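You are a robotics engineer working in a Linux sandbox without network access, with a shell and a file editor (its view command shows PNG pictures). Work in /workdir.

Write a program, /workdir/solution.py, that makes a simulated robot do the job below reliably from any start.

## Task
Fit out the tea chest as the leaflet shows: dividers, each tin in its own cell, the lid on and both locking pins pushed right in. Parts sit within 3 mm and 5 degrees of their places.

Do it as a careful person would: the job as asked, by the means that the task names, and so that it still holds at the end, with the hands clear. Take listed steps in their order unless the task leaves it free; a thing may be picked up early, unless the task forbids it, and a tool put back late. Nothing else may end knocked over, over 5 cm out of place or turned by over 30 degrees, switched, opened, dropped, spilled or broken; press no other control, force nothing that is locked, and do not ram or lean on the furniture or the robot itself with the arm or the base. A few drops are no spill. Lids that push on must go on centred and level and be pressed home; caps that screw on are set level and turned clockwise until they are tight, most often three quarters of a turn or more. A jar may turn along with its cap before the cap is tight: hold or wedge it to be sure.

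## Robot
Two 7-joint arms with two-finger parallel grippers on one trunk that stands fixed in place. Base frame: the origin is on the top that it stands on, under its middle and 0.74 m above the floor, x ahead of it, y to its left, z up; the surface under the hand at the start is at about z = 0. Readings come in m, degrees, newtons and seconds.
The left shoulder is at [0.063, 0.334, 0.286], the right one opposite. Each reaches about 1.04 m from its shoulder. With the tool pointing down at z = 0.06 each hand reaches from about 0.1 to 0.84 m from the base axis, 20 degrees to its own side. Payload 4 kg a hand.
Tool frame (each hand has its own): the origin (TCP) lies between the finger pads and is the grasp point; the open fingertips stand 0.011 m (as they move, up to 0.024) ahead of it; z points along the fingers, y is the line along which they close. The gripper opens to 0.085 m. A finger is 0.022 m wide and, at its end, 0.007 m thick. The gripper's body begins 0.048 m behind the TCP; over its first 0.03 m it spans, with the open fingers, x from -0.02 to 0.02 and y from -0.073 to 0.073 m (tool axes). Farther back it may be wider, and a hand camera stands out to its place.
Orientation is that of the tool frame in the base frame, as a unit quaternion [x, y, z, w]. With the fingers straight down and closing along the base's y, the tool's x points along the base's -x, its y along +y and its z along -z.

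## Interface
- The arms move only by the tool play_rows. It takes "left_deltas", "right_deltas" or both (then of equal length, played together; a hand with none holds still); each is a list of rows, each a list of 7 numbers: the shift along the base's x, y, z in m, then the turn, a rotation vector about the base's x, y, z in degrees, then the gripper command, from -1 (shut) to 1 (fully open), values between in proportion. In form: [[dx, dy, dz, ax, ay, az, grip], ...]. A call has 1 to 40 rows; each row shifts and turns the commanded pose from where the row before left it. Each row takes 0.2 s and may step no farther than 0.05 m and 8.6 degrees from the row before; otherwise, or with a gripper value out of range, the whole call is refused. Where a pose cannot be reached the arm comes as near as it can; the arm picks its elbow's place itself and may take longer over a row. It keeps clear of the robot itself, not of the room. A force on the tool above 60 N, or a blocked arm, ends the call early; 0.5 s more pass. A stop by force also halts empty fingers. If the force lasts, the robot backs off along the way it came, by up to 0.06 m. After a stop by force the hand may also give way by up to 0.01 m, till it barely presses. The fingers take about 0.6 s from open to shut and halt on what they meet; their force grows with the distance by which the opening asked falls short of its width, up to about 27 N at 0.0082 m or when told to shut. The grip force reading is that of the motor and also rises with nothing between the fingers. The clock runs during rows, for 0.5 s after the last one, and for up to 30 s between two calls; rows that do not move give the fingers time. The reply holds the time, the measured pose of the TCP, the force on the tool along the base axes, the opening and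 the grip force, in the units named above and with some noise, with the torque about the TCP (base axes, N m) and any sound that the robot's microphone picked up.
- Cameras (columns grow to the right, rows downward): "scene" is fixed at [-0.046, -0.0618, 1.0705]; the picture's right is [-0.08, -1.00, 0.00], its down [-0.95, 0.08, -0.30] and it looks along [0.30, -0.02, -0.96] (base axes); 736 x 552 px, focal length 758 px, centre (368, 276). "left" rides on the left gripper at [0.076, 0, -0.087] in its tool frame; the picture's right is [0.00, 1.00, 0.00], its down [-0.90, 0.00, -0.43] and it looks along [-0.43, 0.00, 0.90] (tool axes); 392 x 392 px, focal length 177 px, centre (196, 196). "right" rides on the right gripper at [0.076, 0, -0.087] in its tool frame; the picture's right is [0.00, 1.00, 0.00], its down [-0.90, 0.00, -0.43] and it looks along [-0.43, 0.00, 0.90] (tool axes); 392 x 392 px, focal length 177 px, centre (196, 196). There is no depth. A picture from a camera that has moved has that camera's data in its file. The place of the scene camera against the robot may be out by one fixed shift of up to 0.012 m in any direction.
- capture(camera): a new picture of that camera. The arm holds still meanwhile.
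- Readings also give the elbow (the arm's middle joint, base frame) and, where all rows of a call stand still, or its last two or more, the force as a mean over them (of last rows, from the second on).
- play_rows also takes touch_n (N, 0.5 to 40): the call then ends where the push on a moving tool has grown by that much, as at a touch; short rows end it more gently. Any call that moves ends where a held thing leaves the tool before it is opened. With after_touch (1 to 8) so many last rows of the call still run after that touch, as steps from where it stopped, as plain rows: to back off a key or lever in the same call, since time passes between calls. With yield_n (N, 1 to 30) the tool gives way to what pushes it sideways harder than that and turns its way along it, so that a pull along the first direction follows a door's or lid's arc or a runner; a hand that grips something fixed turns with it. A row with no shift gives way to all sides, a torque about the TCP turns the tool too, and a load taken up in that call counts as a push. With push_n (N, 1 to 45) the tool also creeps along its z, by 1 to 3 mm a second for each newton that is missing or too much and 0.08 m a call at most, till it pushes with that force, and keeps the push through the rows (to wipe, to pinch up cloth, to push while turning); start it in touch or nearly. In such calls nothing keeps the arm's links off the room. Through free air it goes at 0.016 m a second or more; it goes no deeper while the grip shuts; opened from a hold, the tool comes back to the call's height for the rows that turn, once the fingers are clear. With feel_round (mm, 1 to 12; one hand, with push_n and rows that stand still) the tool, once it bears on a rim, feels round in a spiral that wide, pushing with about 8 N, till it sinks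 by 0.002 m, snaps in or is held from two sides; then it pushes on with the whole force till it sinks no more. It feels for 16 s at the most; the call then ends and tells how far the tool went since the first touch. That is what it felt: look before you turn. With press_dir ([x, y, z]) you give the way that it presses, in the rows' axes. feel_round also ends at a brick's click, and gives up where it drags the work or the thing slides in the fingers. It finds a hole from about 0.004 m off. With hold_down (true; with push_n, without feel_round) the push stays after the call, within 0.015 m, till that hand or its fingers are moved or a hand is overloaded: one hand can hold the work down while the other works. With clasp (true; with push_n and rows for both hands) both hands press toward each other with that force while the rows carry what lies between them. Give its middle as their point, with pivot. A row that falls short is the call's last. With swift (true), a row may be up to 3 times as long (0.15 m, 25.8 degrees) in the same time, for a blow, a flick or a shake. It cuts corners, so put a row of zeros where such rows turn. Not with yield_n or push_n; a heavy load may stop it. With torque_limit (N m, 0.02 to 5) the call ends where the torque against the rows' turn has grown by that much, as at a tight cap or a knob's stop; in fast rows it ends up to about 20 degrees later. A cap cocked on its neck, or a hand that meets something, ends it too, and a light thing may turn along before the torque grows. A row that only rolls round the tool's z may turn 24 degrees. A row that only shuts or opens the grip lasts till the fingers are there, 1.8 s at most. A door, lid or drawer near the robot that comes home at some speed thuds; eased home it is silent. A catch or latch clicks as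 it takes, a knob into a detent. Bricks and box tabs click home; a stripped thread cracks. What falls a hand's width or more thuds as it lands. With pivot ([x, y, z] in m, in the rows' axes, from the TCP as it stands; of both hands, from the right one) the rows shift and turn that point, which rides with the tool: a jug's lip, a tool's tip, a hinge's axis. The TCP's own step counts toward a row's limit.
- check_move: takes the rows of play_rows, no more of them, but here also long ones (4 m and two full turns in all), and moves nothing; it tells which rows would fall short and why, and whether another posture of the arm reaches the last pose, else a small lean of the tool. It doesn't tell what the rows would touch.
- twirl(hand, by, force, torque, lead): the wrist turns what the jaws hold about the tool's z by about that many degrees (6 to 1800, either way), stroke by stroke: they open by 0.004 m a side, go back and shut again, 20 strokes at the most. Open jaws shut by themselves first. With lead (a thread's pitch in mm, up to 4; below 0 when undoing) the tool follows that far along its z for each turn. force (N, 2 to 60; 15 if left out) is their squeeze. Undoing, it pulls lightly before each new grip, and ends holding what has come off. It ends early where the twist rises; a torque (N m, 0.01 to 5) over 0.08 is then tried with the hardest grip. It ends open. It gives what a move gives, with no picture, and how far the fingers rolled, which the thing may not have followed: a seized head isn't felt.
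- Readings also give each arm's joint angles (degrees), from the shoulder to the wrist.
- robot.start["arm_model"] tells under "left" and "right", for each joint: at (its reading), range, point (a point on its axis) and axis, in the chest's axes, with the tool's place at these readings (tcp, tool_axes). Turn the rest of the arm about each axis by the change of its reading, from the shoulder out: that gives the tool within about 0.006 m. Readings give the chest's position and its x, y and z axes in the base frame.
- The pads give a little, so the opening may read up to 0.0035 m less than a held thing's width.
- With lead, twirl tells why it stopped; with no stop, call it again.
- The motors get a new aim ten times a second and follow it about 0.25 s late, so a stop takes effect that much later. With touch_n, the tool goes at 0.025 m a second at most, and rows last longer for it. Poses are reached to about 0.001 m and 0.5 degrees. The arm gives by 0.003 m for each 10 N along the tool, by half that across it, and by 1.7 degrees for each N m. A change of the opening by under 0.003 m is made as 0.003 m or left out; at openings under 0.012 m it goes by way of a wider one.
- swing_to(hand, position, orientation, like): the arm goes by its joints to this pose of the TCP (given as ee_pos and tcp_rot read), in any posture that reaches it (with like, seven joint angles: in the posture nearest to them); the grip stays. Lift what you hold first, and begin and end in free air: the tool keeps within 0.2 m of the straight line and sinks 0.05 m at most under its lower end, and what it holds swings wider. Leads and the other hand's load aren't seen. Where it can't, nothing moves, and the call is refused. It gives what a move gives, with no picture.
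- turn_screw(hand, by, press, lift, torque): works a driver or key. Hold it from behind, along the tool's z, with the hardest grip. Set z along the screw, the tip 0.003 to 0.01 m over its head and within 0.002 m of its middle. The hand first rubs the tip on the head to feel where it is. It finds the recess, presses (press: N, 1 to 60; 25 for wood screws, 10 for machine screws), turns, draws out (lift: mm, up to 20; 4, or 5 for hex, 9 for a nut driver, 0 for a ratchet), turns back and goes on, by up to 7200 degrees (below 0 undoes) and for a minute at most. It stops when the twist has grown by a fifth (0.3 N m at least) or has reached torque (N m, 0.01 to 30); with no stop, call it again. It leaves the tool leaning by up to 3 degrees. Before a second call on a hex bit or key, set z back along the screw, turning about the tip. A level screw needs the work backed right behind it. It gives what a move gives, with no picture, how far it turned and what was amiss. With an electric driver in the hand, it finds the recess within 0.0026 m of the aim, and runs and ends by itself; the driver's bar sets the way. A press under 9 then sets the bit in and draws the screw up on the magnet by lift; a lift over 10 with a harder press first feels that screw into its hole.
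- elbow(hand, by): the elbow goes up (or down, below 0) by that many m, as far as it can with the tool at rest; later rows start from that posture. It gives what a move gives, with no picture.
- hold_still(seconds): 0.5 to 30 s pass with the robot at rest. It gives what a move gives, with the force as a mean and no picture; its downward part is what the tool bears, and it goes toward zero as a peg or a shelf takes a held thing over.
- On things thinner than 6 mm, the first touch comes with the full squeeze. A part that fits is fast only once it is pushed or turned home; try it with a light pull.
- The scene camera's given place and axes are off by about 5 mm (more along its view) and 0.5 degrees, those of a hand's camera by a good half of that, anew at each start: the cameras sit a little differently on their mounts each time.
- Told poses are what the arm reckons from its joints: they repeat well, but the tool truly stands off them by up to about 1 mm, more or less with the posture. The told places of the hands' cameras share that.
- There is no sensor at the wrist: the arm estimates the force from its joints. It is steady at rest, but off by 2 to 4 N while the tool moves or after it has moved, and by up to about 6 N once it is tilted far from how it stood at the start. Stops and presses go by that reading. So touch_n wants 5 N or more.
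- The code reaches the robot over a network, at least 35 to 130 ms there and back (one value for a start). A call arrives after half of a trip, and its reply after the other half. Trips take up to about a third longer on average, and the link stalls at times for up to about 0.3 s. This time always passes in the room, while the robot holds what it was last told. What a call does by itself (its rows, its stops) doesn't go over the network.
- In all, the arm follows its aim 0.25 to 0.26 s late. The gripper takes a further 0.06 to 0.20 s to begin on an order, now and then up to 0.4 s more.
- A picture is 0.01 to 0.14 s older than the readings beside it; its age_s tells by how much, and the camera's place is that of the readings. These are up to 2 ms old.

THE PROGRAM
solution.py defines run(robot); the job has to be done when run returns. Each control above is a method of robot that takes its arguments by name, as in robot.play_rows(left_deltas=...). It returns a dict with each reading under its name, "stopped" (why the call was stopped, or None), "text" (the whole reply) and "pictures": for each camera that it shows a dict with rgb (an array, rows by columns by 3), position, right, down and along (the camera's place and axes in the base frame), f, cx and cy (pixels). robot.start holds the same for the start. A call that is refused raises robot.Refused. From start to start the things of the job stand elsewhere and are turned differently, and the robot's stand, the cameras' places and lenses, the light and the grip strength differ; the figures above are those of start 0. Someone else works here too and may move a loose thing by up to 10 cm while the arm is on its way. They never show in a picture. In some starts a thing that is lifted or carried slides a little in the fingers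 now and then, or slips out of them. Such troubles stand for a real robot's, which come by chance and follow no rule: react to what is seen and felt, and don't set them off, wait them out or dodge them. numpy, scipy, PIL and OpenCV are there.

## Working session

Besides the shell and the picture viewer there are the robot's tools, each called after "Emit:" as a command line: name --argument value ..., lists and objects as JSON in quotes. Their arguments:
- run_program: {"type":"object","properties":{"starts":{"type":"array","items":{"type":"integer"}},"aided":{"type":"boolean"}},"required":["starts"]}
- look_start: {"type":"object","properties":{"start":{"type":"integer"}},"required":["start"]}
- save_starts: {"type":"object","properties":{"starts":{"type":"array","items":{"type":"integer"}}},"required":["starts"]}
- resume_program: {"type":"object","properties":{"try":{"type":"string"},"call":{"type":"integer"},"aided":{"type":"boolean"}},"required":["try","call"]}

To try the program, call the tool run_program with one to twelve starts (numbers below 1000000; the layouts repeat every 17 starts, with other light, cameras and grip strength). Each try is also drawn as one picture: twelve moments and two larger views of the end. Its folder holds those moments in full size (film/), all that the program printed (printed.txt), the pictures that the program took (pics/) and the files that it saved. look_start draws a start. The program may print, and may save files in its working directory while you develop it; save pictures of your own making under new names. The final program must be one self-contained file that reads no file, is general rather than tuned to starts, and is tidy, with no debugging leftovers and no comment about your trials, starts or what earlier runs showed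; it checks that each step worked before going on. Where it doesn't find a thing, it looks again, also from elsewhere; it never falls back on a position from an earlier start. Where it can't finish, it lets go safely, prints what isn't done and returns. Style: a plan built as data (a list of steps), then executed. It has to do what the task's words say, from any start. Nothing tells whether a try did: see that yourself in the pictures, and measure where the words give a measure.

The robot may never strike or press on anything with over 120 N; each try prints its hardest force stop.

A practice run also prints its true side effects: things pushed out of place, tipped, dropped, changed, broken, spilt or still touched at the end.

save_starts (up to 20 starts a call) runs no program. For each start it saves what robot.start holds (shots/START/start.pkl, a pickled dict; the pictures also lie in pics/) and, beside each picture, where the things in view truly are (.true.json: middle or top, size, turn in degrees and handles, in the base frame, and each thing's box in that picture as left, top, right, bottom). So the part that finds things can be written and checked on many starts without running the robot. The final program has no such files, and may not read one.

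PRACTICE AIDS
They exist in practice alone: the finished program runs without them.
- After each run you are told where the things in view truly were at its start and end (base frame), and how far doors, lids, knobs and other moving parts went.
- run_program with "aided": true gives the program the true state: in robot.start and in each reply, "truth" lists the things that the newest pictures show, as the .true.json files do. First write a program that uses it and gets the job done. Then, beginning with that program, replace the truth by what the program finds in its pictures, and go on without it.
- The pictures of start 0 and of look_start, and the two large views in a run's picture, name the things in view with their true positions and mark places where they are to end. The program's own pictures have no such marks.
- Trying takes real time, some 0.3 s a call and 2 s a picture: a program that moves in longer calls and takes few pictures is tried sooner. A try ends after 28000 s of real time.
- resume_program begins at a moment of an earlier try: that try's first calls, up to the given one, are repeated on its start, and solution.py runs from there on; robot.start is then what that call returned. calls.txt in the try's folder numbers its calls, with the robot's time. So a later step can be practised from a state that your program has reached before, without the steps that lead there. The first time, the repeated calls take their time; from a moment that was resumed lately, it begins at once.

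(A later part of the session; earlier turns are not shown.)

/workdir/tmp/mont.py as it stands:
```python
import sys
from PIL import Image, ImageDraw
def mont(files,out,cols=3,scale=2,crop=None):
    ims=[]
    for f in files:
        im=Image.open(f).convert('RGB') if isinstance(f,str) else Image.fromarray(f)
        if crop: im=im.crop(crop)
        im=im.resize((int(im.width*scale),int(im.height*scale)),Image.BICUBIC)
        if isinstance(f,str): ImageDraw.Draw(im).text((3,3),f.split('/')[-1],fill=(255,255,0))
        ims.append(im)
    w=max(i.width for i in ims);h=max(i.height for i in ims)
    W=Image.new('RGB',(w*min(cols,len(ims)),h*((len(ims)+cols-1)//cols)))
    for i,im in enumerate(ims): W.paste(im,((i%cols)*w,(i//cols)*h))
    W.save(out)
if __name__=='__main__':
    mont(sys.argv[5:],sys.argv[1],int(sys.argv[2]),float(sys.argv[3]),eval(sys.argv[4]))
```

```bash
cd /workdir && cat src/e_kin.py src/f_arm.py
```

```text
# ---------------------------------------------------------------- kinematics

def spin(axis, angles):
    """Rotation matrices about one axis, for an array of angles in radians."""
    K = np.cross(np.eye(3), axis)
    a = np.asarray(angles)[..., None, None]
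    return np.eye(3) + np.sin(a) * K + (1 - np.cos(a)) * (K @ K)


def euler_zyz(R, sign):
    return np.stack([np.arctan2(sign * R[..., 1, 2], sign * R[..., 0, 2]),
                     sign * np.arccos(np.clip(R[..., 2, 2], -1, 1)),
                     np.arctan2(sign * R[..., 2, 1], -sign * R[..., 2, 0])], -1)


class Chain:
    """Forward and inverse kinematics of one arm. Joint angles are in degrees."""

    def __init__(self, model, origin):
        self.limits = np.array(model["range"], float)
        self.axes = unit(model["axis"])
        self.points = np.array(model["point"]) + origin
        rotation = Rotation.from_matrix(np.array(model["tool_axes"]).T).as_matrix()
        self.tool = pose(np.array(model["tcp"]) + origin, rotation)
        self.tool, self.points, self.axes = self.forward(-np.array(model["at"]))
        self.signs = np.sign(self.axes[:, 1] + self.axes[:, 2])
        self.shoulder = np.r_[self.points[0, :2], self.points[1, 2]]
        self.upper, self.fore = np.diff(self.points[[1, 3, 5], 2])
        self.hand = self.tool[2, 3] - self.points[5, 2]

    def forward(self, q):
        """The tool's pose and each joint's point and axis, for any array of postures."""
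        q = np.radians(q)
        R = np.broadcast_to(np.eye(3), q.shape[:-1] + (3, 3))
        t = np.zeros(q.shape[:-1] + (3,))
        points, axes = [], []
        for j in range(7):
            points.append(R @ self.points[j] + t)
            axes.append(R @ self.axes[j])
            R = R @ spin(self.axes[j], q[..., j])
            t = points[-1] - R @ self.points[j]
        T = np.zeros(q.shape[:-1] + (4, 4))
        T[..., :3, :3] = R @ self.tool[:3, :3]
        T[..., :3, 3] = R @ self.tool[:3, 3] + t
        T[..., 3, 3] = 1
        return T, np.stack(points, -2), np.stack(axes, -2)

    def settle(self, q, T, steps=4):
        """The postures nearest to q that reach the poses T, and the distance left."""
        for _ in range(steps):
            now, points, axes = self.forward(q)
            D = T[..., :3, :3] @ np.swapaxes(now[..., :3, :3], -1, -2)
            angle = 0.5 * (D[..., [2, 0, 1], [1, 2, 0]] - D[..., [1, 2, 0], [2, 0, 1]])
            error = np.concatenate([T[..., :3, 3] - now[..., :3, 3], 0.3 * angle], -1)
            Jt = np.concatenate([np.cross(axes, now[..., None, :3, 3] - points), 0.3 * axes], -1)
            gram = np.swapaxes(Jt, -1, -2) @ Jt + 1e-4 * np.eye(6)
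            q = q + np.degrees(Jt @ np.linalg.solve(gram, error[..., None]))[..., 0]
        return q, np.linalg.norm(error, axis=-1)

    def postures(self, T, swivels):
        """Postures for the poses T: one for each elbow swivel and shoulder branch."""
        T = T[..., None, :, :]
        span = T[..., :3, 3] - self.hand * T[..., :3, 2] - self.shoulder
        d = np.clip(np.linalg.norm(span, axis=-1, keepdims=True), 0.15, self.upper + self.fore - 0.002)
        n = unit(span)
        along = (self.upper ** 2 - self.fore ** 2 + d ** 2) / (2 * d)
        up = unit(EZ - n * n[..., 2:])
        psi = np.radians(swivels)[:, None]
        elbow = along * n + np.sqrt(self.upper ** 2 - along ** 2) * (np.cos(psi) * up + np.sin(psi) * np.cross(n, up))
        z, fore = unit(elbow), unit(d * n - elbow)
        y = unit(np.cross(z, fore))
        upper = np.stack([np.cross(y, z), y, z], -1)
        bend = np.arccos(np.clip((z * fore).sum(-1), -1, 1))
        wrist = np.swapaxes(upper @ spin(EY, bend), -1, -2) @ T[..., :3, :3] @ self.tool[:3, :3].T
        q = np.concatenate([np.concatenate([euler_zyz(upper, s), bend[..., None], euler_zyz(wrist, 1)], -1)
                            for s in (1, -1)], -2)
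        return np.degrees(q) * self.signs

    def slack(self, q):
        """Degrees left to the nearest joint limit."""
        return np.minimum(q - self.limits[:, 0], self.limits[:, 1] - q).min(-1)


# ---------------------------------------------------------------- moving one arm

SWIVELS = np.array([0.0, 15, -15, 30, -30, 48, -48])
JOINT_WEIGHTS = np.array([1.0, 1.0, 0.7, 0.7, 0.4, 0.4, 0.25])
PARKED = np.array([0.0, -12, 0, 50, 0, 62, 0])
CRUISE_FLOOR = 0.092
LINK_RADII = np.array([0.05, 0.05, 0.05, 0.07, 0.048, 0.045, 0.045, 0.062])


class Slipped(Setback):
    """The held part has left the fingers."""


class Arm:
    """One arm: its readings, its plain moves and its routes past the obstacles."""

    def __init__(self, robot, name, readings):
        self.robot, self.name, self.readings = robot, name, readings
        self.chain = Chain(robot.start["arm_model"][name], np.array(robot.start["chest position"]))
        self.side = np.sign(self.chain.shoulder[1])
        self.opening = FULL_GAP
        self.load = None
        shoulder = self.chain.shoulder
        self.column = [capsule(shoulder * (1, 1, 0), shoulder, 0.05), capsule(shoulder - 0.03 * EZ, shoulder, 0.07)]

    def read(self, key):
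        return np.array(self.readings[f"{self.name}_{key}"], float)

    @property
    def q(self):
        return self.read("joint angles")

    @property
    def T(self):
        return pose(self.read("ee_pos"), Rotation.from_quat(self.read("tcp_rot")).as_matrix())

    @property
    def gap(self):
        return float(self.read("finger_gap"))

    def body(self):
        """The whole arm as an obstacle for the other one."""
        T, points, _ = self.chain.forward(self.q)
        wrist, palm = points[5], apply(T, -0.07 * EZ)
        return self.column + [capsule(points[1], points[3], 0.06), capsule(points[3], wrist, 0.055),
                              capsule(wrist, palm, 0.05), capsule(apply(T, (0.02, 0, -0.15)), palm, 0.08),
                              capsule(palm, T[:3, 3], 0.03)]

    def balls(self):
        """The hand with what it holds, in the tool frame."""
        balls = hand_balls(self.gap)
        return balls if self.load is None else np.vstack([balls, self.load])

    # ---- plain moves

    def call(self, control, **arguments):
        reply = getattr(self.robot, control)(**arguments)
        self.readings.update({key: value for key, value in reply.items() if key.startswith(HANDS)})
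        return reply["stopped"]

    def rows(self, shift, rotation, step, turn_step):
        count = int(max(1, np.ceil(np.linalg.norm(shift) / step), np.ceil(np.linalg.norm(rotation) / turn_step)))
        row = [*(np.asarray(shift) / count), *(np.asarray(rotation) / count), 2 * self.opening / FULL_GAP - 1]
        return [[float(value) for value in row] for _ in range(count)]

    def play(self, rows, **guards):
        for i in range(0, len(rows), 40):
            stopped = self.call("play_rows", **{f"{self.name}_deltas": rows[i:i + 40]}, **guards)
            if stopped:
                return stopped
        return None

    def shift(self, shift, rotation=(0, 0, 0), step=0.02, **guards):
        """A straight move by so much. Returns why it was stopped, if it was."""
        return self.play(self.rows(shift, rotation, step, 5.0), **guards)

    def way_to(self, T):
        now = self.T
        return T[:3, 3] - now[:3, 3], Rotation.from_matrix(T[:3, :3] @ now[:3, :3].T).as_rotvec(degrees=True)

    def move(self, T, step=0.02, **guards):
        return self.shift(*self.way_to(T), step=step, **guards)

    def move_exactly(self, T, tolerance=0.25 * MM):
        for _ in range(4):
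            stopped = self.move(T)
            length, angle = apart(self.T, T)
            if stopped or (length < tolerance and angle < 0.2):
                return stopped
        return None

    def set_gap(self, gap):
        self.opening = float(np.clip(gap, 0, FULL_GAP))
        return self.play(self.rows(np.zeros(3), np.zeros(3), 1, 1) * 2)

    def swing(self, q):
        T = self.chain.forward(q)[0]
        return self.call("swing_to", hand=self.name, position=T[:3, 3].tolist(),
                         orientation=Rotation.from_matrix(T[:3, :3]).as_quat().tolist(), like=q.tolist())

    # ---- postures and routes

    def link_room(self, q, walls):
        """The clearance of the upper arm and the forearm."""
        points = self.chain.forward(q)[1]
        shoulder, elbow, wrist = (points[..., j, None, :] for j in (1, 3, 5))
        t = np.array([0.25, 0.5, 0.75, 1.0])[:, None]
        fore = elbow + t * (wrist - elbow)
        centres = np.concatenate([shoulder + t * (elbow - shoulder), fore], -2)
        return np.minimum(clearance(centres, LINK_RADII, walls), clearance(fore, LINK_RADII[4:], self.column))

    def postures(self, tracks, walls):
        """For each track of poses, the best posture at its first pose and how awkward the track is.

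        The elbow keeps its swivel along a track. A track that cannot be followed costs infinity.
        """
        tracks = np.asarray(tracks)
        q = self.chain.postures(tracks, SWIVELS)
        span = np.linalg.norm(tracks[..., :3, 3] - self.chain.hand * tracks[..., :3, 2] - self.chain.shoulder, axis=-1)
        slack = self.chain.slack(q).min(1)
        fit = (slack > 4) & (np.abs(q[..., 2]) < 125).all(1) & (np.abs(np.diff(q, axis=1)) < 70).all((1, 3))
        fit &= (span < self.chain.upper + self.chain.fore - 0.008).all(1)[:, None]
        room = np.zeros(fit.shape)
        if fit.any():
            room[fit] = self.link_room(np.swapaxes(q, 1, 2)[fit], walls).min(1)
        wrist_slack = 175 - np.abs(q[..., 6]).max(1)
        cost = (np.maximum(0, 16 - slack) / 12 + np.maximum(0, 30 - wrist_slack) / 30 + (0.04 - room) * 30
                + np.tile(np.abs(SWIVELS), 2) / 60 + np.abs(q[:, 0, :, 2]) / 150
                + np.maximum(0, 15 - q[..., 5].min(1)) / 20)
        cost = np.where(fit & (room > 0.012), cost, np.inf)
        best, each = cost.argmin(1), np.arange(len(tracks))
        return q[each, 0, best], cost[each, best]

    def effort(self, q, start=None):
        return np.linalg.norm((q - (self.q if start is None else start)) * JOINT_WEIGHTS, axis=-1) / 100

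    def leg_room(self, a, b, walls, things):
        q = np.linspace(a, b, 3 + int(np.abs((b - a) * np.maximum(JOINT_WEIGHTS, 0.5)).max() / 2))
        hand = room_for(self.chain.forward(q)[0], self.balls(), walls + things + self.column, 0.025)
        return np.minimum(hand, self.link_room(q, walls))

    def detours(self, start, goal):
        yield []
        ends = np.array([start, goal])
        T = self.chain.forward(ends)[0]
        inward = unit((self.chain.shoulder + (0.35, -0.1 * self.side, 0) - T[:, :3, 3]) * (1, 1, 0))
        for height, pull in ((0.03, 0), (0.07, 0.02), (0.12, 0.06), (0.2, 0.12)):
            high = self.chain.settle(ends, pose(height * EZ + pull * inward) @ T, 8)[0]
            middle = high.mean(0)
            top = self.chain.settle(middle, raised(self.chain.forward(middle)[0], height), 8)[0]
            yield from ([high[0]], [high[1]], [high[0], high[1]], [high[0], top, high[1]])
            for swing, lean, bend in ((0, 5, 95), (35, 10, 90), (60, 10, 85), (15, -5, 70)):
                ready = np.array([-self.side * swing, lean, 0, bend, 0, 80, 0]) * self.chain.signs
                for wrist in (start[6], goal[6]):
                    yield [high[0], np.r_[ready[:6], wrist], high[1]]

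    def route(self, goal, walls, things):
        """Postures that lead to the goal with room to spare, or None."""
        start = self.q
        need = [min(0.012, self.leg_room(q, q, walls, things).min() - 2 * MM) for q in (start, goal)]
        for vias in self.detours(start, goal):
            stops = [start, *vias, goal]
            if vias and self.chain.slack(np.array(vias)).min() < 2:
                continue
            needs = [need[0]] + [0.012] * len(vias) + [need[1]]
            if all(self.leg_room(a, b, walls, things).min() > min(m, n)
                   for a, b, m, n in zip(stops, stops[1:], needs, needs[1:])):
                return stops[1:]
        return None

    def travel(self, goal, walls, things):
        """Swings to a posture. False where there is no route or the robot refuses it."""
        stops = self.route(goal, walls, things)
        if stops is None:
            return False
        for stop in stops:
            start = self.q
            count = 1 + int(np.abs(stop - start)[:6].max() / 65)
            for q in np.linspace(start, stop, count + 1)[1:]:
                try:
                    stopped = self.swing(q)
                except self.robot.Refused:
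                    return False
                if stopped:
                    raise Setback(f"the {self.name} arm was stopped on its way: {stopped}")
        return True
```

```bash
cd /workdir && cat tmp/vlib.py tmp/t1.py tmp/t2.py tmp/rec.py
```

```text
import sys,pickle,time,glob
sys.path.insert(0,'/workdir/tmp')
for _f in sorted(glob.glob('/workdir/src/[a-f]*.py')): exec(compile(open(_f).read(),_f,'exec'))
from mont import mont
np.set_printoptions(precision=2,suppress=True,linewidth=200)
RUNS=['004_start0']+[f'005_start{i}' for i in (1,2,4,6,8,10,13,16)]
COLS=[capsule((.06,s*.33,0),(.06,s*.33,.29),.05) for s in (1,-1)]
def load(run):
    L=pickle.load(open(f'/workdir/runs/{run}/log.pkl','rb')); cams={h:Camera() for h in HANDS}; rd={}; V=[]
    for n,k,r in L:
        rd.update({a:b for a,b in r.items() if a.startswith(HANDS)})
        if n=='capture' and k['camera']!='scene':
            h=k['camera']; v=View(r['pictures'][h],cams[h],pose(rd[h+'_ee_pos'],Rotation.from_quat(rd[h+'_tcp_rot']).as_matrix()),rd[h+'_finger_gap'],MAST+COLS)
            v.tag=r['tag'] or ('',); v.hand=h; v.truth=r.get('truth',[]); v.raw=r['pictures'][h]['rgb']; V.append(v)
    return V,cams
def draw(v,items,sc=1,col=(0,255,255),depths=None):
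    im=cv2.resize(np.clip(v.rgb**.8*170,0,255).astype(np.uint8),None,fx=sc,fy=sc,interpolation=cv2.INTER_CUBIC)
    if depths is not None: im[cv2.Canny(cv2.resize((depths<.16).astype(np.uint8)*255,None,fx=sc,fy=sc),50,100)>0]=(255,0,255)
    for shape,T in items:
        e=shape.edges; eye=apply(inv(T),v.T[:3,3]); f=np.einsum('mi,mki->mk',eye-e.points,e.faces)>0; ok=(f[:,0]!=f[:,1])|(f[:,0]&~e.smooth)
        if len(shape.solids)>1: ok&=~hidden(e.points,eye,shape.solids)
        a,z=v.project(apply(T,e.points-e.tangents*e.lengths[:,None]*.3)); b,_=v.project(apply(T,e.points+e.tangents*e.lengths[:,None]*.3)); ok&=z>.02
        for p,q in zip(a[ok],b[ok]): cv2.line(im,tuple((((p+.5)*sc-.5)*16).astype(int).tolist()),tuple((((q+.5)*sc-.5)*16).astype(int).tolist()),col,1,cv2.LINE_AA,4)
    return im
def desc(T): return f'{T[:3,3]*1000} y{heading(T):.1f} t{np.degrees(np.arccos(np.clip(T[2,2],-1,1))):.1f}'
from vlib import *
grid=np.array([(x,y,.035) for x in np.arange(0.05,.6,.015) for y in np.arange(-.6,.7,.015)])
CAL={}
for run in RUNS:
    V,cams=load(run); t=time.time()
    S=[Sight(v,'walnut',[]) for v in V if v.tag[0]=='first']
    seeds=peaks(grid,votes(S,[s.likeness for s in S],grid,.06),.1,4)
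    res=[]
    for p in seeds:
        H=[pose((p[0]+dx,p[1]+dy,0),turn(EZ,y)) for y in range(0,180,15) for dx in (-.02,0,.02) for dy in (-.02,0,.02)]
        c=fit(CHEST,H,S,SEARCH,FLAT)[0]; l=fit(LID,raised(np.array(H),.009),S,SEARCH,FLAT)[0]; res.append(c)
        print('   ',p,'chest',desc(c.T),round(c.support,2),int(c.seen),'| lid',desc(l.T),round(l.support,2),int(l.seen))
    C=max(res,key=lambda c:c.support).T; print(run,round(time.time()-t,2))
    for h in HANDS:
        S=[Sight(v,'walnut',[]) for v in V if v.tag[0]=='calib' and v.hand==h]; t=time.time()
        T=calibrate(cams[h],CHEST,C,S); x=untwist(cams[h].correction); CAL[run,h]=cams[h].correction; CAL[run,'chest']=T
        print('  ',h,len(S),desc(T),x[:3]*1000,np.degrees(x[3:]),round(time.time()-t,2),[ (round(f.support,2),np.round((f.T[:2,3]-T[:2,3])*1000,1).tolist()) for s in S for f in fit(CHEST,T,[s],POLISH,FLAT)])
pickle.dump(CAL,open('/workdir/tmp/cal.pkl','wb'))
from vlib import *
CAL=pickle.load(open('/workdir/tmp/cal.pkl','rb'))
def truthT(t):
    return np.array(t['centre'])
for run in (RUNS if len(sys.argv)<2 else [r for r in RUNS if r.split('start')[1] in sys.argv[1:]]):
    V,cams=load(run); C=CAL[run,'chest']; C=pose(C[:3,3])
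    for h in HANDS: cams[h].correction=CAL[run,h]
    tr={}
    for v in V:
        if v.tag[0] in('first','calib','survey','close'):
            for t in v.truth: tr.setdefault(t['name'],t)
    known=moved(C,CHEST.solids+[Box(pose((.285,.03,.133),turn(EY,36)),np.array([.008,.21,.17]))])
    grid=apply(C,np.array([(x,y,z) for x in np.arange(-.36,.22,.008) for y in np.arange(-.58,.58,.008) for z in (.022,.042)]))
    grid=grid[np.min([distance(b,grid) for b in known+MAST+COLS],0)>.012]
    SV=[v for v in V if v.tag[0] in ('survey','first')]
    S=[Sight(v,'walnut',known) for v in SV]; far=grid[np.linalg.norm(grid-C[:3,3],axis=1)>.15]
    p=peaks(far,votes(S,[s.likeness for s in S],far,.06),.1,2); lid=fit(LID,np.concatenate([guesses(LID,q+d) for q in p for d in CORNERS[::2]*.015]),S,SEARCH)[0]; print(run,'lid',desc(lid.T),round(lid.support,2),tr['chest lid']['centre'],tr['chest lid']['yaw'])
    known+=moved(lid.T,LID.solids); ims=[]
    for name in 'red blue yellow green black orange purple pink white'.split():
        t0=time.time(); t=tr.get(name+' tea tin'); S=[Sight(v,name,known) for v in SV]
        g=grid[np.min([distance(b,grid) for b in known],0)>.012]
        sc=votes(S,[print_marks(s) if name=='white' else s.likeness for s in S],g,.015); seeds=peaks(g,sc,.04,6 if name=='white' else 3); t1=time.time()
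        R=[fit(TIN,guesses(TIN,p),S,SEARCH)[0] for p in seeds]; R=[(f.support*filled(TIN,f.T,S)**.5,f,i) for i,f in enumerate(R)]; R.sort(key=lambda r:-r[0]); f=R[0][1]
        line=f'  {name:7s} seed{R[0][2]} {np.array([r[0] for r in R[:3]])} err {(f.T[:3,3]-t["centre"])*1000} t{np.degrees(np.arccos(abs(f.T[2,2]))):.0f}/{t["tilt"]} seen {f.seen:.0f} [{t1-t0:.1f} {time.time()-t1:.1f}s]'
        CV=[v for v in V if v.tag==('close',name+' tea tin')]
        if CV:
            t1=time.time(); S=[Sight(v,name,known) for v in CV]; r=fit(TIN,np.r_[guesses(TIN,f.T[:3,3]),f.T[None]],S,SEARCH); f=r[0]; t=[x for x in CV[-1].truth if x['name']==name+' tea tin'][0]
            line+=f' | close{len(CV)} {f.support:.2f} fill {filled(TIN,f.T,S):.2f} err {(f.T[:3,3]-t["centre"])*1000} t{np.degrees(np.arccos(abs(f.T[2,2]))):.1f} dy {(heading(f.T)-t["yaw"]+90)%180-90:.1f} [{time.time()-t1:.1f}s]'
            for v in CV:
                u=np.clip(v.project(f.T[:3,3])[0],60,331).astype(int)*2; ims.append(draw(v,[(TIN,f.T)],2)[u[1]-110:u[1]+110,u[0]-110:u[0]+110])
        print(line); CAL[run,name]=f.T; known+=moved(f.T,TIN.solids)
    mont(ims,f'/workdir/tmp/o_{run}.png',9,1)
pickle.dump(CAL,open('/workdir/tmp/cal.pkl','wb'))


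import pickle, os, time as _time, traceback
class Recorder:
    def __init__(s, robot):
        s.r=robot; s.start=robot.start; s.Refused=robot.Refused; s.log=[('start',{},robot.start)]; s.tag=None
    def __getattr__(s,name):
        def f(**kw):
            t=_time.time()
            try: r=getattr(s.r,name)(**kw)
            except s.Refused as e:
                s.log.append((name,kw,{'refused':str(e)})); print('REFUSED',name,str(e)[:200]); raise
            r=dict(r); r['tag']=s.tag; r['real']=_time.time()-t
            s.log.append((name,kw,r))
            if r.get('stopped'): print('   [%d] stopped:'%(len(s.log)-1),r['stopped'][:160])
            return r
        return f
    def save(s): pickle.dump(s.log,open('log.pkl','wb'))
```

```bash
cd /workdir && cat tmp/x3.py tmp/x4.py tmp/x5.py
```

```text
def run(robot):
    robot=Recorder(robot)
    try: collect(robot)
    except Exception: traceback.print_exc(); print(traceback.format_exc())
    robot.save(); print('ok'+' '*1500+'.')
def collect(robot):
    rd=dict(robot.start); A={h:Arm(robot,h,rd) for h in HANDS}
    truth={}
    def note(r):
        for t in r.get('truth',[]): truth[(t['name'],round(t['centre'][0],2),round(t['centre'][1],2))]=t
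    note(robot.start)
    div=np.mean([t['centre'] for t in truth.values() if 'divider' in t['name']],0)
    c=np.array([div[0]+.005,div[1]+.235,0]); print('chest~',c)
    room=moved(pose(c),[block((400,-900,-100),(600,900,1500)),block((-900,-800,-100),(900,-595,1500)),block((180,-520,0),(400,-260,100)),
         Box(pose((.285,.03,.133),turn(EY,36)),np.array([.012,.23,.175]))])+MAST+[block((-900,-1200,-100),(1200,1200,CRUISE_FLOOR*1000))]
    walls=lambda a:room+[b for o in A.values() if o is not a for b in o.body()]
    def cap(a,tag):
        robot.tag=tag; r=robot.capture(camera=a.name); note(r); robot.tag=None
        M[a.name]=inv(a.T)@pose(r['pictures'][a.name]['position'],np.array([r['pictures'][a.name][k] for k in('right','down','along')]).T)
    M={h:inv(A[h].T)@pose(robot.start['pictures'][h]['position'],np.array([robot.start['pictures'][h][k] for k in('right','down','along')]).T) for h in HANDS}
    def goto(a,Ts,extra):
        k=np.argsort(extra+apart(a.T,Ts)[1]/120)[:500]; Ts=Ts[k]; extra=extra[k]+apart(a.T,Ts)[1]/200
        w=walls(a); q,cost=a.postures(Ts[:,None],w); cost=cost+extra+a.effort(q)
        for i in np.argsort(cost)[:300]:
            if not np.isfinite(cost[i]): break
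            if room_for(Ts[i],a.balls(),w+a.column)<.015: continue
            g,e=a.chain.settle(q[i],Ts[i]); t0=rd['time'] if 0 else robot.log[-1][2].get('time',0)
            if a.travel(g,w,[]):
                print(a.name,'at',np.round(Ts[i][:3,3],3),'q',np.round(g),'dq',np.round(np.abs(a.q-g).max(),1),'err',np.round(apart(a.T,Ts[i]),4),'t',robot.log[-1][2]['time'],round(robot.log[-1][2]['real'],1)); return Ts[i]
            print('no route')
        print('FAIL',a.name); return None
    def view(a,target,dist,seen,elev=(90,72,58)):
        dirs=np.array([turn(EZ,az)@turn(EY,90-el)@EZ for el in elev for az in (range(0,360,30) if el<90 else [0])])
        Rs=[(turn(EZ,d)@turn(EY,t)@turn(EZ,-d)@downward(y),t) for y in range(0,360,30) for t,d in [(0,0)]+[(t,d) for t in (20,38) for d in range(0,360,60)]]
        R=np.array([r for r,t in Rs]); tl=np.array([t for r,t in Rs])
        eye=target+dist*dirs
        Ts=pose(eye[:,None]-(R@M[a.name][:3,3])[None],R[None]).reshape(-1,4,4); tl=np.tile(tl,len(dirs)); D=np.repeat(dirs,len(R),0)
        loc=np.einsum('nji,nj->ni',(Ts@M[a.name])[:,:3,:3],-D); u,v=loc[:,0]/loc[:,2],loc[:,1]/loc[:,2]
        ok=(np.abs(u)<.45)&(v<-.03)&(v>-.55)&(loc[:,2]>0)
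        ok&=~np.repeat(hidden(np.tile(target,(len(eye),1)),eye,MAST+A['left'].column+A['right'].column),len(R))
        extra=tl/40+np.abs(u)*.5+np.abs(v+.25)*.5
        for s in seen: extra=extra+np.maximum(0,45-np.degrees(np.arccos(np.clip(D@s,-1,1))))/8
        T=goto(a,Ts[ok],extra[ok])
        if T is not None: seen.append(unit((T@M[a.name])[:3,3]-target))
        return T is not None
    def park(a):
        ok=a.travel(np.r_[(PARKED*a.chain.signs)[:6],a.q[6]],walls(a),[]); print('park',a.name,ok,a.q,robot.log[-1][2].get('time'))
    for h in HANDS:
        a=A[h]; a.shift([min(0,.4-a.T[0,3]),0,max(0,.36-a.T[2,3])],step=.04); cap(a,('first',))
    park(A['right'])
    for h in HANDS:
        a=A[h]; s=a.side
        for y,z,tilt in ((0,.2,0),(90,.13,0),(180,.16,0),(270,.13,0),(135,.17,20)):
            R=np.array([downward(y+d)@turn(EY,t) for d in (0,15,-15,30,-30) for t in (tilt,tilt+15,tilt-15)]); ex=np.array([abs(d)/30+abs(t)/20 for d in (0,15,-15,30,-30) for t in (0,15,-15)])
            ray=R@M[h][:3,:3]@unit([0,-.25,1]); Ts=pose(c+.05*EZ-ray*(z+.04)-R@M[h][:3,3],R)
            if goto(a,Ts,ex*3) is not None: cap(a,('calib',))
        for dx,dy in ((.06,.12),(.06,.35),(-.16,.35),(-.16,.12)):
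            if view(a,c+[dx,s*dy,.03],.32,[],(90,75)): cap(a,('survey',))
        for k,t in list(truth.items()):
            p=np.array(t['centre'])
            if (p[1]-c[1])*s>0 and ('tin' in k[0] or 'lid' in k[0]):
                seen=[]
                for i in range(3):
                    if view(a,p+np.random.randn(3)*.004,.19 if 'tin' in k[0] else .24,seen): cap(a,('close',k[0]))
        if h=='right':
            for p in (div+[-.04,0,0],div+[.05,0,0],div+[.12,0,0]):
                seen=[]
                for i in range(2):
                    if view(a,p,.18,seen): cap(a,('rack',))
        park(a)
    robot.tag=('scene',); robot.capture(camera='scene')

def run(robot):
    robot=Recorder(robot); global OUT
    OUT=open('dev.txt','w')
    try: experiment(robot)
    except Exception: say(traceback.format_exc())
    robot.save(); OUT.close(); print('ok')
def say(*a): print(*a,file=OUT,flush=True)
np.set_printoptions(precision=2,suppress=True,linewidth=200)
class X:
    def __init__(s,robot):
        s.robot=robot; s.rd=dict(robot.start)
        s.A={h:Arm(robot,h,s.rd) for h in HANDS}; s.C=pose((.28343,-.12507,0),turn(EZ,.06))
        s.room=moved(s.C,[block((400,-900,-100),(600,900,1500)),block((-900,-800,-100),(900,-595,1500)),block((180,-520,0),(400,-260,100)),
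         Box(pose((.285,.03,.133),turn(EY,36)),np.array([.012,.23,.175]))])+MAST+[block((-900,-1200,-100),(1200,1200,CRUISE_FLOOR*1000))]
    def walls(s,a): return s.room+[b for o in s.A.values() if o is not a for b in o.body()]
    def goto(s,a,T):
        w=s.walls(a); q,c=a.postures(T[None,None],w); assert np.isfinite(c[0]),'no posture'
        g,e=a.chain.settle(q[0],T); assert a.travel(g,w,[]),'no route'
    def park(s,a): a.travel(np.r_[(PARKED*a.chain.signs)[:6],a.q[6]],s.walls(a),[])
    def rep(s,a,w,T=None):
        r=s.robot.log[-1][2]
        say(f'[{len(s.robot.log)-1}] t={r.get("time")}',w,a.T[:3,3]*1000,'' if T is None else ('err',(a.T[:3,3]-T[:3,3])*1000,round(apart(a.T,T)[1],2)),'F',a.read('force'),'M',a.read('torque'),'gap',a.gap,'gf',a.read('grip_force'),r.get('stopped'),[l for l in r['text'].split('\n') if 'sound' in l or 'heard' in l])
    def cap(s,a,tag): s.robot.tag=tag; s.robot.capture(camera=a.name); s.robot.tag=None
    def pick(s,a,G,gap,up=.07):
        a.set_gap(gap); s.goto(a,raised(G,max(up,.125-G[2,3]))); a.move_exactly(raised(G,.03)); s.cap(a,('pre',)); a.move(G,touch_n=8); a.move_exactly(G); s.rep(a,'at grasp',G)
        a.set_gap(0); s.rep(a,'gripped',G); s.cap(a,('gripped',)); a.move(raised(G,.02),step=.005); s.rep(a,'lifted 20'); a.move(raised(G,.16-G[2,3])); s.rep(a,'lifted'); s.cap(a,('held',))
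    def put(s,a,G,entry,gap):
        s.goto(a,raised(G,.165-G[2,3])); a.move_exactly(raised(G,entry+.004)); s.rep(a,'above',raised(G,entry+.004)); s.cap(a,('above',))
        a.move(raised(G,entry-.006),step=.002,touch_n=6); s.rep(a,'entered',G)
        st=a.shift(-EZ*(a.T[2,3]-G[2,3]+.003),step=.005,touch_n=8); s.rep(a,'down',G)
        s.robot.hold_still(seconds=.5); s.rd.update(s.robot.log[-1][2]); s.rep(a,'rest',G)
        a.set_gap(gap); s.rep(a,'open',G); a.shift(EZ*(.16-a.T[2,3])); s.cap(a,('after',))
def experiment(robot):
    s=X(robot); L,R=s.A['left'],s.A['right']; C=s.C
    for a in (L,R): a.shift([min(0,.4-a.T[0,3]),0,max(0,.36-a.T[2,3])],step=.04)
    rack=pose([.213,-.365,0],turn(EZ,.95))
    def job(P,Q,g,gap,entry,gap2):
        best=[]
        for a in (L,R):
            for tilt in (0,15,-15,30,-30):
                for f in (0,180):
                    for f2 in (0,180):
                        G=g@pose(R=turn(EZ,f)@turn(EY,tilt)); A=P@G; B=Q@pose(R=turn(EZ,f2))@G
                        q,c=a.postures(np.array([[raised(A,.07),A,raised(A,.16-A[2,3])],[raised(B,.165-B[2,3]),raised(B,.05),B]]),s.room)
                        best.append((c.sum()+abs(tilt)/20+a.effort(q[0],q[1]),a.name,A,B,tilt))
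        c,n,A,B,tilt=min(best,key=lambda b:b[0]); say(n,c,tilt); a=s.A[n]; s.park(L if a is R else R)
        s.pick(a,A,gap); s.put(a,B,entry,gap2)
    for i,(x,y,cx,cy,yaw) in enumerate(((.5,.1,22.5,0,0),(45.4,.3,-22.5,0,0),(90.4,.3,0,27.5,90),(135.3,.3,0,-27.5,90))):
        say('== divider',i)
        job(rack@pose([x*MM,y*MM,.009]),C@pose([cx*MM,cy*MM,.010],turn(EZ,yaw)),pose([0,0,.04-.016+.0235],downward(90)),.025,.046,.018)
    for name,(x,y,z,yaw),(cx,cy) in (('red',(.379,-.479,.009,-53),(45,55)),('yellow',(.309,-.477,.009,170),(45,-55))):
        say('==',name)
        job(pose([x,y,z],turn(EZ,yaw)),C@pose([cx*MM,cy*MM,.010],turn(EZ,90)),pose([0,0,.063-.014+fingertip(.037)],downward(0)),.055,.046,.047)
    s.park(R)
    say('== lid')
    lid=pose([.35493,.21379,0],turn(EZ,2.12))
    for yaw,tilt,y in ((270,35,.2),(180,30,.0)):
        try:
            Rm=downward(yaw)@turn(EY,-tilt); T=pose(lid[:3,3]+[0,0,.05]-Rm@np.array([.025,0,.16]),Rm); s.goto(L,T); s.cap(L,('lidside',))
        except AssertionError as e: say(e)
    s.pick(L,lid@pose([0,0,.054+fingertip(.026)],downward(180)),.05)
    s.put(L,C@pose([0,0,.054+.029+fingertip(.026)],downward(180)),.038,.05)
    for yaw,tilt in ((270,35),(90,35),(270,50)):
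        try:
            Rm=downward(yaw)@turn(EY,-tilt); p=apply(C,[0,.0935*np.sign(Rm[1,0]),.047]); T=pose(p-Rm@np.array([.02,0,.10]),Rm); s.room[-1]=block((-900,-1200,-100),(1200,1200,60)); s.goto(L,T); s.cap(L,('hole',))
        except AssertionError as e: say(e)

def run(robot):
    robot=Recorder(robot); global OUT
    OUT=open('dev.txt','w')
    try: experiment(robot)
    except Exception: say(traceback.format_exc())
    robot.save(); OUT.close(); print('ok')
def say(*a): print(*a,file=OUT,flush=True)
np.set_printoptions(precision=2,suppress=True,linewidth=200)
class X:
    def __init__(s,robot):
        s.robot=robot; s.rd=dict(robot.start)
        s.A={h:Arm(robot,h,s.rd) for h in HANDS}; s.C=pose((.28343,-.12507,0),turn(EZ,.06))
        s.room=moved(s.C,[block((400,-900,-100),(600,900,1500)),block((-900,-800,-100),(900,-595,1500)),block((180,-520,0),(400,-260,100)),
         Box(pose((.285,.03,.133),turn(EY,36)),np.array([.012,.23,.175]))])+MAST+[block((-900,-1200,-100),(1200,1200,CRUISE_FLOOR*1000))]
    def walls(s,a): return s.room+[b for o in s.A.values() if o is not a for b in o.body()]
    def goto(s,a,T):
        w=s.walls(a); q,c=a.postures(T[None,None],w); assert np.isfinite(c[0]),'no posture'
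        g,e=a.chain.settle(q[0],T); assert a.travel(g,w,[]),'no route'
    def park(s,a): a.travel(np.r_[(PARKED*a.chain.signs)[:6],a.q[6]],s.walls(a),[])
    def rep(s,a,w,T=None):
        r=s.robot.log[-1][2]
        say(f'[{len(s.robot.log)-1}] t={r.get("time")}',w,a.T[:3,3]*1000,'' if T is None else ('err',(a.T[:3,3]-T[:3,3])*1000,round(apart(a.T,T)[1],2)),'F',a.read('force'),'M',a.read('torque'),'gap',a.gap,'gf',a.read('grip_force'),r.get('stopped'),[l for l in r['text'].split('\n') if 'sound' in l or 'heard' in l])
    def cap(s,a,tag): s.robot.tag=tag; s.robot.capture(camera=a.name); s.robot.tag=None
    def pick(s,a,G,gap,up=.07):
        a.set_gap(gap); s.goto(a,raised(G,max(up,.125-G[2,3]))); a.move_exactly(raised(G,.03)); s.cap(a,('pre',)); a.move(G,touch_n=8); a.move_exactly(G); s.rep(a,'at grasp',G)
        a.set_gap(0); s.rep(a,'gripped',G); s.cap(a,('gripped',)); a.move(raised(G,.02),step=.005); s.rep(a,'lifted 20'); a.move(raised(G,.16-G[2,3])); s.rep(a,'lifted'); s.cap(a,('held',))
    def put(s,a,G,entry,gap):
        s.goto(a,raised(G,.165-G[2,3])); a.move_exactly(raised(G,entry+.004)); s.rep(a,'above',raised(G,entry+.004)); s.cap(a,('above',))
        a.move(raised(G,entry-.006),step=.002,touch_n=6); s.rep(a,'entered',G)
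        st=a.shift(-EZ*(a.T[2,3]-G[2,3]+.003),step=.005,touch_n=8); s.rep(a,'down',G)
        s.robot.hold_still(seconds=.5); s.rd.update(s.robot.log[-1][2]); s.rep(a,'rest',G)
        a.set_gap(gap); s.rep(a,'open',G); a.shift(EZ*(.16-a.T[2,3])); s.cap(a,('after',))
def experiment(robot):
    s=X(robot); L,R=s.A['left'],s.A['right']; C=pose((.2832,-.1255,0))
    L.opening=.05; L.shift(EZ*.08); s.park(L)
    P=pose([.40345,-.3870,.019],turn(EZ,.5)); G=P@pose([0,-.0135,-.004+.0238],downward(90))   # P: shoulder of the pin
    R.set_gap(.018); s.goto(R,raised(G,.09)); R.move_exactly(raised(G,.012)); s.cap(R,('pre',))
    R.shift(-EZ*.016,step=.002,touch_n=6); s.rep(R,'touch',G); R.shift(EZ*.0012); s.rep(R,'up',G)
    R.set_gap(0); s.rep(R,'grip',G); G=R.T; s.cap(R,('grip',)); assert R.gap<.014
    R.shift(EZ*.01,step=.003); s.rep(R,'lift'); R.shift(EZ*.09); s.cap(R,('held',))
    H=C@pose([0,-.0935,.0478]); B=H@inv(P)@G
    s.goto(R,pose([0,-.02,.07])@B); R.move_exactly(pose([0,-.03,0])@B); s.cap(R,('front',)); R.move_exactly(pose([0,-.016,0])@B); s.rep(R,'front',B); s.cap(R,('front',))
    for i in range(9):
        R.shift(EY*.002,step=.001); s.rep(R,'in',B); s.cap(R,('in',))
    R.set_gap(.03); R.shift([0,-.03,0]); s.cap(R,('out',)); R.shift(EZ*.04); R.set_gap(.085); s.cap(R,('out',));  R.shift([0,.07,.04]); s.cap(R,('out',))
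```

```bash
cd /workdir && python3 tmp/tab.py; cat tmp/tab.py
```

```text
== 0 cam [-0.046  -0.0618  1.0705] 758 hf 176.7 176.7 L [0.5824, -0.0562, 0.2663] R [0.4008, -0.471, 0.3533] sh [0.06, 0.33, -0.1283] [-0.0001, -0.0001, 0.2857]
black 68,-452,32 y83; blue 300,5,19 y2 T90; lid 356,214,44 y-88; green 116,64,32 y-15; pin 403,-330,19 y91; pin 404,-388,19 y-89; long 213,-365,29 y-89; long 258,-364,29 y-89; orange 65,132,32 y180; pink 356,69,41 y-88; purple 421,71,41 y-88; red 379,-479,41 y-53; short 303,-364,29 y-89; short 348,-363,29 y-89; white 85,225,32 y-60; yellow 309,-477,41 y170
== 1 cam [0.0241 0.1208 1.1027] 585 hf 176.7 176.7 L [0.4505, 0.091, 0.2768] R [0.451, -0.3031, 0.2574] sh [0.06, 0.33, -0.1283] [0.0, 0.0002, 0.2858]
black 252,-356,41 y-87; blue 321,226,41 y-86; lid 382,375,44 y-86; green 204,250,37 y21 T14; pin 423,-172,19 y93; pin 426,-230,19 y-87; long 235,-213,29 y-87; long 280,-211,29 y-87; orange 249,327,41 y-86; pink 397,185,37 y-58 T16; purple 459,211,41 y12; red 452,-373,41 y-111; short 325,-209,29 y-87; short 370,-207,29 y-87; white 163,350,32 y152; yellow 332,-352,41 y-87
== 2 cam [-0.0017 -0.1418  1.1359] 675 hf 176.7 176.7 L [0.4273, 0.1688, 0.3089] R [0.4336, -0.1515, 0.342] sh [0.06, 0.33, -0.1283] [0.0001, -0.0, 0.286]
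black 194,-266,36 y-147 T12; blue 318,286,41 y-12; lid 424,460,44 y-70; green 158,295,32 y44; pin 452,-191,19 y-98; pin 460,-133,19 y82; long 267,-139,29 y-98; long 312,-145,29 y-98; orange 259,401,41 y-2; pink 403,280,41 y-88; purple 468,281,41 y-88; red 494,-370,19 y84 T90; short 356,-151,29 y-98; short 401,-157,29 y-98; white 255,498,41 y84; yellow 356,-347,38 y131 T18
== 3 cam [-0.4452  1.0041  1.2123] 758 hf 176.7 176.7 L [0.4587, -0.0313, 0.3607] R [0.4774, -0.5814, 0.2678] sh [0.06, 0.33, -0.1283] [0.0, -0.0001, 0.2857]
black 59,-512,32 y-38; blue 324,5,41 y-90; lid 394,150,44 y-90; cruet stand 617,-560,43 y-77; green 231,42,41 y-90; pin 459,-455,19 y-91; pin 460,-397,19 y89; long 270,-424,29 y-91; long 315,-426,29 y-91; orange 90,20,32 y120; pink 389,5,41 y-90; purple 476,5,41 y-94; red 436,-571,41 y-91; short 360,-427,29 y-91; short 405,-428,29 y-91; yellow 338,-592,41 y-73
== 4 cam [0.0233 0.0588 1.1039] 538 hf 176.7 176.7 L [0.4597, -0.0026, 0.3607] R [0.4385, -0.4193, 0.3584] sh [0.06, 0.33, -0.1283] [0.0001, 0.0, 0.2858]
black 136,-409,36 y20 T14; blue 259,158,41 y28; lid 344,300,44 y-90; green 83,163,32 y-160; pin 374,-218,19 y93; pin 377,-276,19 y-87; long 186,-259,29 y-87; long 231,-257,29 y-87; orange 154,277,36 y-159 T16; pink 339,155,41 y-90; purple 417,130,41 y-146; red 389,-397,41 y-60; short 276,-255,29 y-87; short 321,-252,29 y-87; white 46,232,32 y-71; yellow 283,-397,41 y-87
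== 5 cam [-0.0632  0.4277  1.3705] 750 hf 176.7 176.7 L [0.4689, 0.2752, 0.2777] R [0.4383, -0.1388, 0.2974] sh [0.06, 0.33, -0.1283] [0.0, -0.0003, 0.2857]
black 239,-247,41 y-53; blue 332,326,41 y-91; lid 403,470,44 y-91; green 267,346,41 y-91; pin 440,-66,19 y92; pin 442,-124,19 y-88; long 251,-105,29 y-88; long 296,-104,29 y-88; orange 159,334,32 y20; pink 397,325,41 y-91; purple 464,282,38 y117 T19; red 441,-187,41 y32; short 341,-102,29 y-88; short 386,-100,29 y-88; white 94,473,32 y101; yellow 332,-227,41 y143
== 6 cam [-0.4031  0.9275  1.0717] 758 hf 176.7 176.7 L [0.4079, 0.2108, 0.3164] R [0.4475, -0.1061, 0.2752] sh [0.06, 0.33, -0.1283] [0.0001, 0.0, 0.2858]
black 232,-262,41 y114; blue 294,308,41 y-171; lid 397,537,44 y-96; green 167,291,19 y109 T90; pin 423,-81,19 y94; pin 427,-139,19 y-86; long 236,-125,29 y-86; long 281,-122,29 y-86; orange 210,407,38 y25 T24; pink 389,305,41 y-90; purple 461,286,41 y31; red 464,-310,37 y-74 T17; short 325,-119,29 y-86; short 370,-117,29 y-86; white 240,594,32 y59; yellow 334,-262,41 y-86
== 7 cam [-0.069  -0.3707  0.997 ] 706 hf 176.7 176.7 L [0.4826, 0.2507, 0.2673] R [0.4246, -0.1764, 0.3538] sh [0.06, 0.33, -0.1283] [0.0, -0.0001, 0.2855]
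black 248,-247,41 y-94; blue 289,296,41 y-94; lid 419,470,44 y125; green 230,329,41 y-102; pin 436,-143,19 y-94; pin 440,-86,19 y86; long 248,-104,29 y-94; long 293,-107,29 y-94; orange 172,426,32 y38; pink 361,296,41 y-66; purple 468,292,41 y-155; red 469,-309,37 y-29 T18; short 338,-110,29 y-94; short 383,-114,29 y-94; white 170,497,32 y-174; yellow 304,-268,41 y-15
== 8 cam [-0.0701  0.011   1.1444] 614 hf 176.7 176.7 L [0.3694, -0.07, 0.3603] R [0.4948, -0.5334, 0.3129] sh [0.06, 0.33, -0.1283] [-0.0, -0.0, 0.2859]
black 156,-438,41 y-146; blue 224,105,41 y-90; lid 294,250,44 y-90; green 146,126,41 y-169; pin 352,-343,19 y-92; pin 354,-285,19 y88; long 163,-311,29 y-92; long 208,-312,29 y-92; orange 68,221,19 y-80 T90; pink 294,47,35 y179 T39; purple 405,112,34 y-70 T44; red 363,-399,41 y33; short 253,-314,29 y-92; short 298,-315,29 y-92; white 1,211,32 y-22; yellow 220,-491,41 y-88
== 9 cam [-0.0952  0.0978  1.1619] 668 hf 176.7 176.7 L [0.4599, 0.0124, 0.3605] R [0.4799, -0.4574, 0.3251] sh [0.06, 0.33, -0.1283] [0.0, -0.0001, 0.2857]
black -25,-238,32 y66; blue 236,173,37 y-138 T17; lid 307,362,44 y-90; green 171,239,41 y-90; leaflet 521,48,133 y-91; pin 359,-186,19 y94; pin 363,-244,19 y-86; long 172,-233,29 y-86; long 217,-229,29 y-86; orange 95,230,32 y-8; pink 301,218,41 y-90; purple 384,210,41 y100; red 382,-380,41 y46; short 262,-226,29 y-86; short 307,-222,29 y-86; yellow 276,-324,41 y-172
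== 10 cam [-0.4463  0.9325  1.4168] 758 hf 176.7 176.7 L [0.5487, 0.3543, 0.2549] R [0.4498, -0.0953, 0.3115] sh [0.06, 0.33, -0.1283] [-0.0001, -0.0001, 0.2857]
black 91,-205,32 y167; blue 324,305,41 y-90; lid 394,450,44 y-90; green 230,321,41 y149; pin 457,-125,19 y-92; pin 459,-67,19 y88; long 268,-92,29 y-92; long 313,-94,29 y-92; orange 268,405,41 y14; pink 389,305,41 y-90; purple 454,305,41 y-90; red 450,-204,41 y169; short 358,-95,29 y-92; short 403,-97,29 y-92; white 205,500,36 y174 T14; yellow 353,-238,41 y-92
== 11 cam [-0.0597 -0.3664  0.9367] 612 hf 176.7 176.7 L [0.437, 0.1427, 0.2748] R [0.4828, -0.2504, 0.3199] sh [0.06, 0.33, -0.1283] [-0.0, 0.0001, 0.2857]
black 241,-326,41 y127; blue 324,205,41 y-90; lid 408,383,44 y-112; green 167,245,32 y92; pin 430,-224,19 y-90; pin 431,-167,19 y90; long 241,-197,29 y-90; long 286,-198,29 y-90; orange 197,345,32 y-32; pink 389,205,41 y-90; purple 476,202,41 y-62; red 427,-314,41 y99; short 331,-198,29 y-90; short 376,-198,29 y-90; white 257,459,38 y121 T17; yellow 331,-325,41 y-130
== 12 cam [ 0.0014 -0.6619  0.983 ] 684 hf 176.7 176.7 L [0.4574, -0.0455, 0.3608] R [0.401, -0.4819, 0.3506] sh [0.06, 0.33, -0.1283] [0.0001, 0.0001, 0.2859]
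black 58,-431,32 y-8; blue 324,5,41 y-90; lid 370,166,44 y91; green 211,41,37 y-50 T15; pin 451,-437,19 y-92; pin 454,-379,19 y88; long 263,-404,29 y-92; long 307,-406,29 y-92; orange 127,98,32 y165; pink 389,5,41 y-90; purple 453,-24,41 y39; red 449,-540,41 y-135; short 352,-407,29 y-92; short 397,-409,29 y-92; white 196,283,19 y46 T90; yellow 347,-550,41 y-92
== 13 cam [ 0.0062 -0.0266  1.1134] 660 hf 176.7 176.7 L [0.457, 0.0493, 0.2639] R [0.4726, -0.269, 0.3404] sh [0.06, 0.33, -0.1283] [-0.0, 0.0003, 0.2859]
black 113,-209,32 y55; blue 318,233,41 y-32; lid 418,387,44 y-91; green 203,233,19 y-61 T90; pin 440,-222,19 y-90; pin 440,-164,19 y90; long 250,-197,29 y-90; long 295,-196,29 y-90; orange 133,247,32 y64; pink 410,242,41 y-91; purple 466,155,24 y92 T90; red 408,-365,41 y-57; short 340,-196,29 y-90; short 385,-196,29 y-90; white 262,422,41 y-163; yellow 321,-350,41 y-83
== 14 cam [-0.1814  0.3137  0.8969] 546 hf 176.7 176.7 L [0.4599, -0.0011, 0.36] R [0.4433, -0.608, 0.2748] sh [0.06, 0.33, -0.1283] [-0.0001, -0.0002, 0.2857]
black 170,-499,32 y45; blue 329,16,41 y-89; lid 431,178,44 y23; green 263,35,41 y-89; pin 458,-392,19 y93; pin 461,-450,19 y-87; long 270,-433,29 y-87; long 315,-431,29 y-87; orange 154,63,32 y-14; pink 394,16,41 y-89; purple 466,-12,41 y13; red 482,-532,41 y28; short 360,-429,29 y-87; short 405,-427,29 y-87; white 99,197,32 y79; yellow 380,-538,41 y49
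== 15 cam [-0.1251  0.0611  1.1756] 536 hf 176.7 176.7 L [0.3697, -0.0706, 0.3604] R [0.4121, -0.5838, 0.2951] sh [0.06, 0.33, -0.1283] [-0.0001, 0.0, 0.286]
black 69,-438,32 y50; blue 275,45,41 y-91; lid 348,188,44 y-91; green 133,97,19 y-124 T90; pin 405,-330,19 y94; pin 409,-388,19 y-86; long 218,-375,29 y-86; long 263,-372,29 y-86; orange 101,146,32 y-128; pink 340,43,41 y-91; purple 405,42,41 y-91; red 448,-590,19 y-144 T90; short 307,-369,29 y-86; short 352,-366,29 y-86; white 166,341,32 y2; yellow 344,-518,41 y90
== 16 cam [-0.0894  0.2838  0.948 ] 533 hf 176.7 176.7 L [0.5405, -0.0517, 0.2945] R [0.4769, -0.5382, 0.2604] sh [0.06, 0.33, -0.1283] [-0.0001, -0.0, 0.2857]
black 182,-514,35 y79 T17; blue 333,-44,38 y-103 T44; lid 418,155,44 y-92; green 131,42,32 y-127; pin 427,-376,19 y91; pin 428,-434,19 y-89; long 237,-411,29 y-89; long 282,-410,29 y-89; orange 145,116,32 y-13; pink 409,10,41 y-92; purple 484,20,41 y81; red 421,-575,41 y120; short 327,-410,29 y-89; short 372,-409,29 y-89; white 137,212,32 y-98; yellow 309,-587,41 y179
import json,pickle,sys
for s in range(17):
    d=pickle.load(open(f'shots/{s}/start.pkl','rb'))
    T={}
    for c in ['scene','left','right']:
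        for t in json.load(open(f'shots/{s}/pics/000_{c}.true.json'))['things']:
            T[(t['name'],tuple(t['centre']))]=t
    print('==',s,'cam',d['pictures']['scene']['position'],round(d['pictures']['scene']['f']),'hf',d['pictures']['left']['f'],d['pictures']['right']['f'],'L',d['left_ee_pos'],'R',d['right_ee_pos'],'sh',d['arm_model']['left']['point'][0],d['chest position'])
    print('; '.join(f"{k[0].replace(' tea tin','').replace(' divider','').replace('locking ','').replace('chest ','')} {t['centre'][0]*1000:.0f},{t['centre'][1]*1000:.0f},{t['centre'][2]*1000:.0f} y{t['yaw']:.0f}"+(f" T{t['tilt']}" if t['tilt'] else '') for k,t in sorted(T.items())))
```

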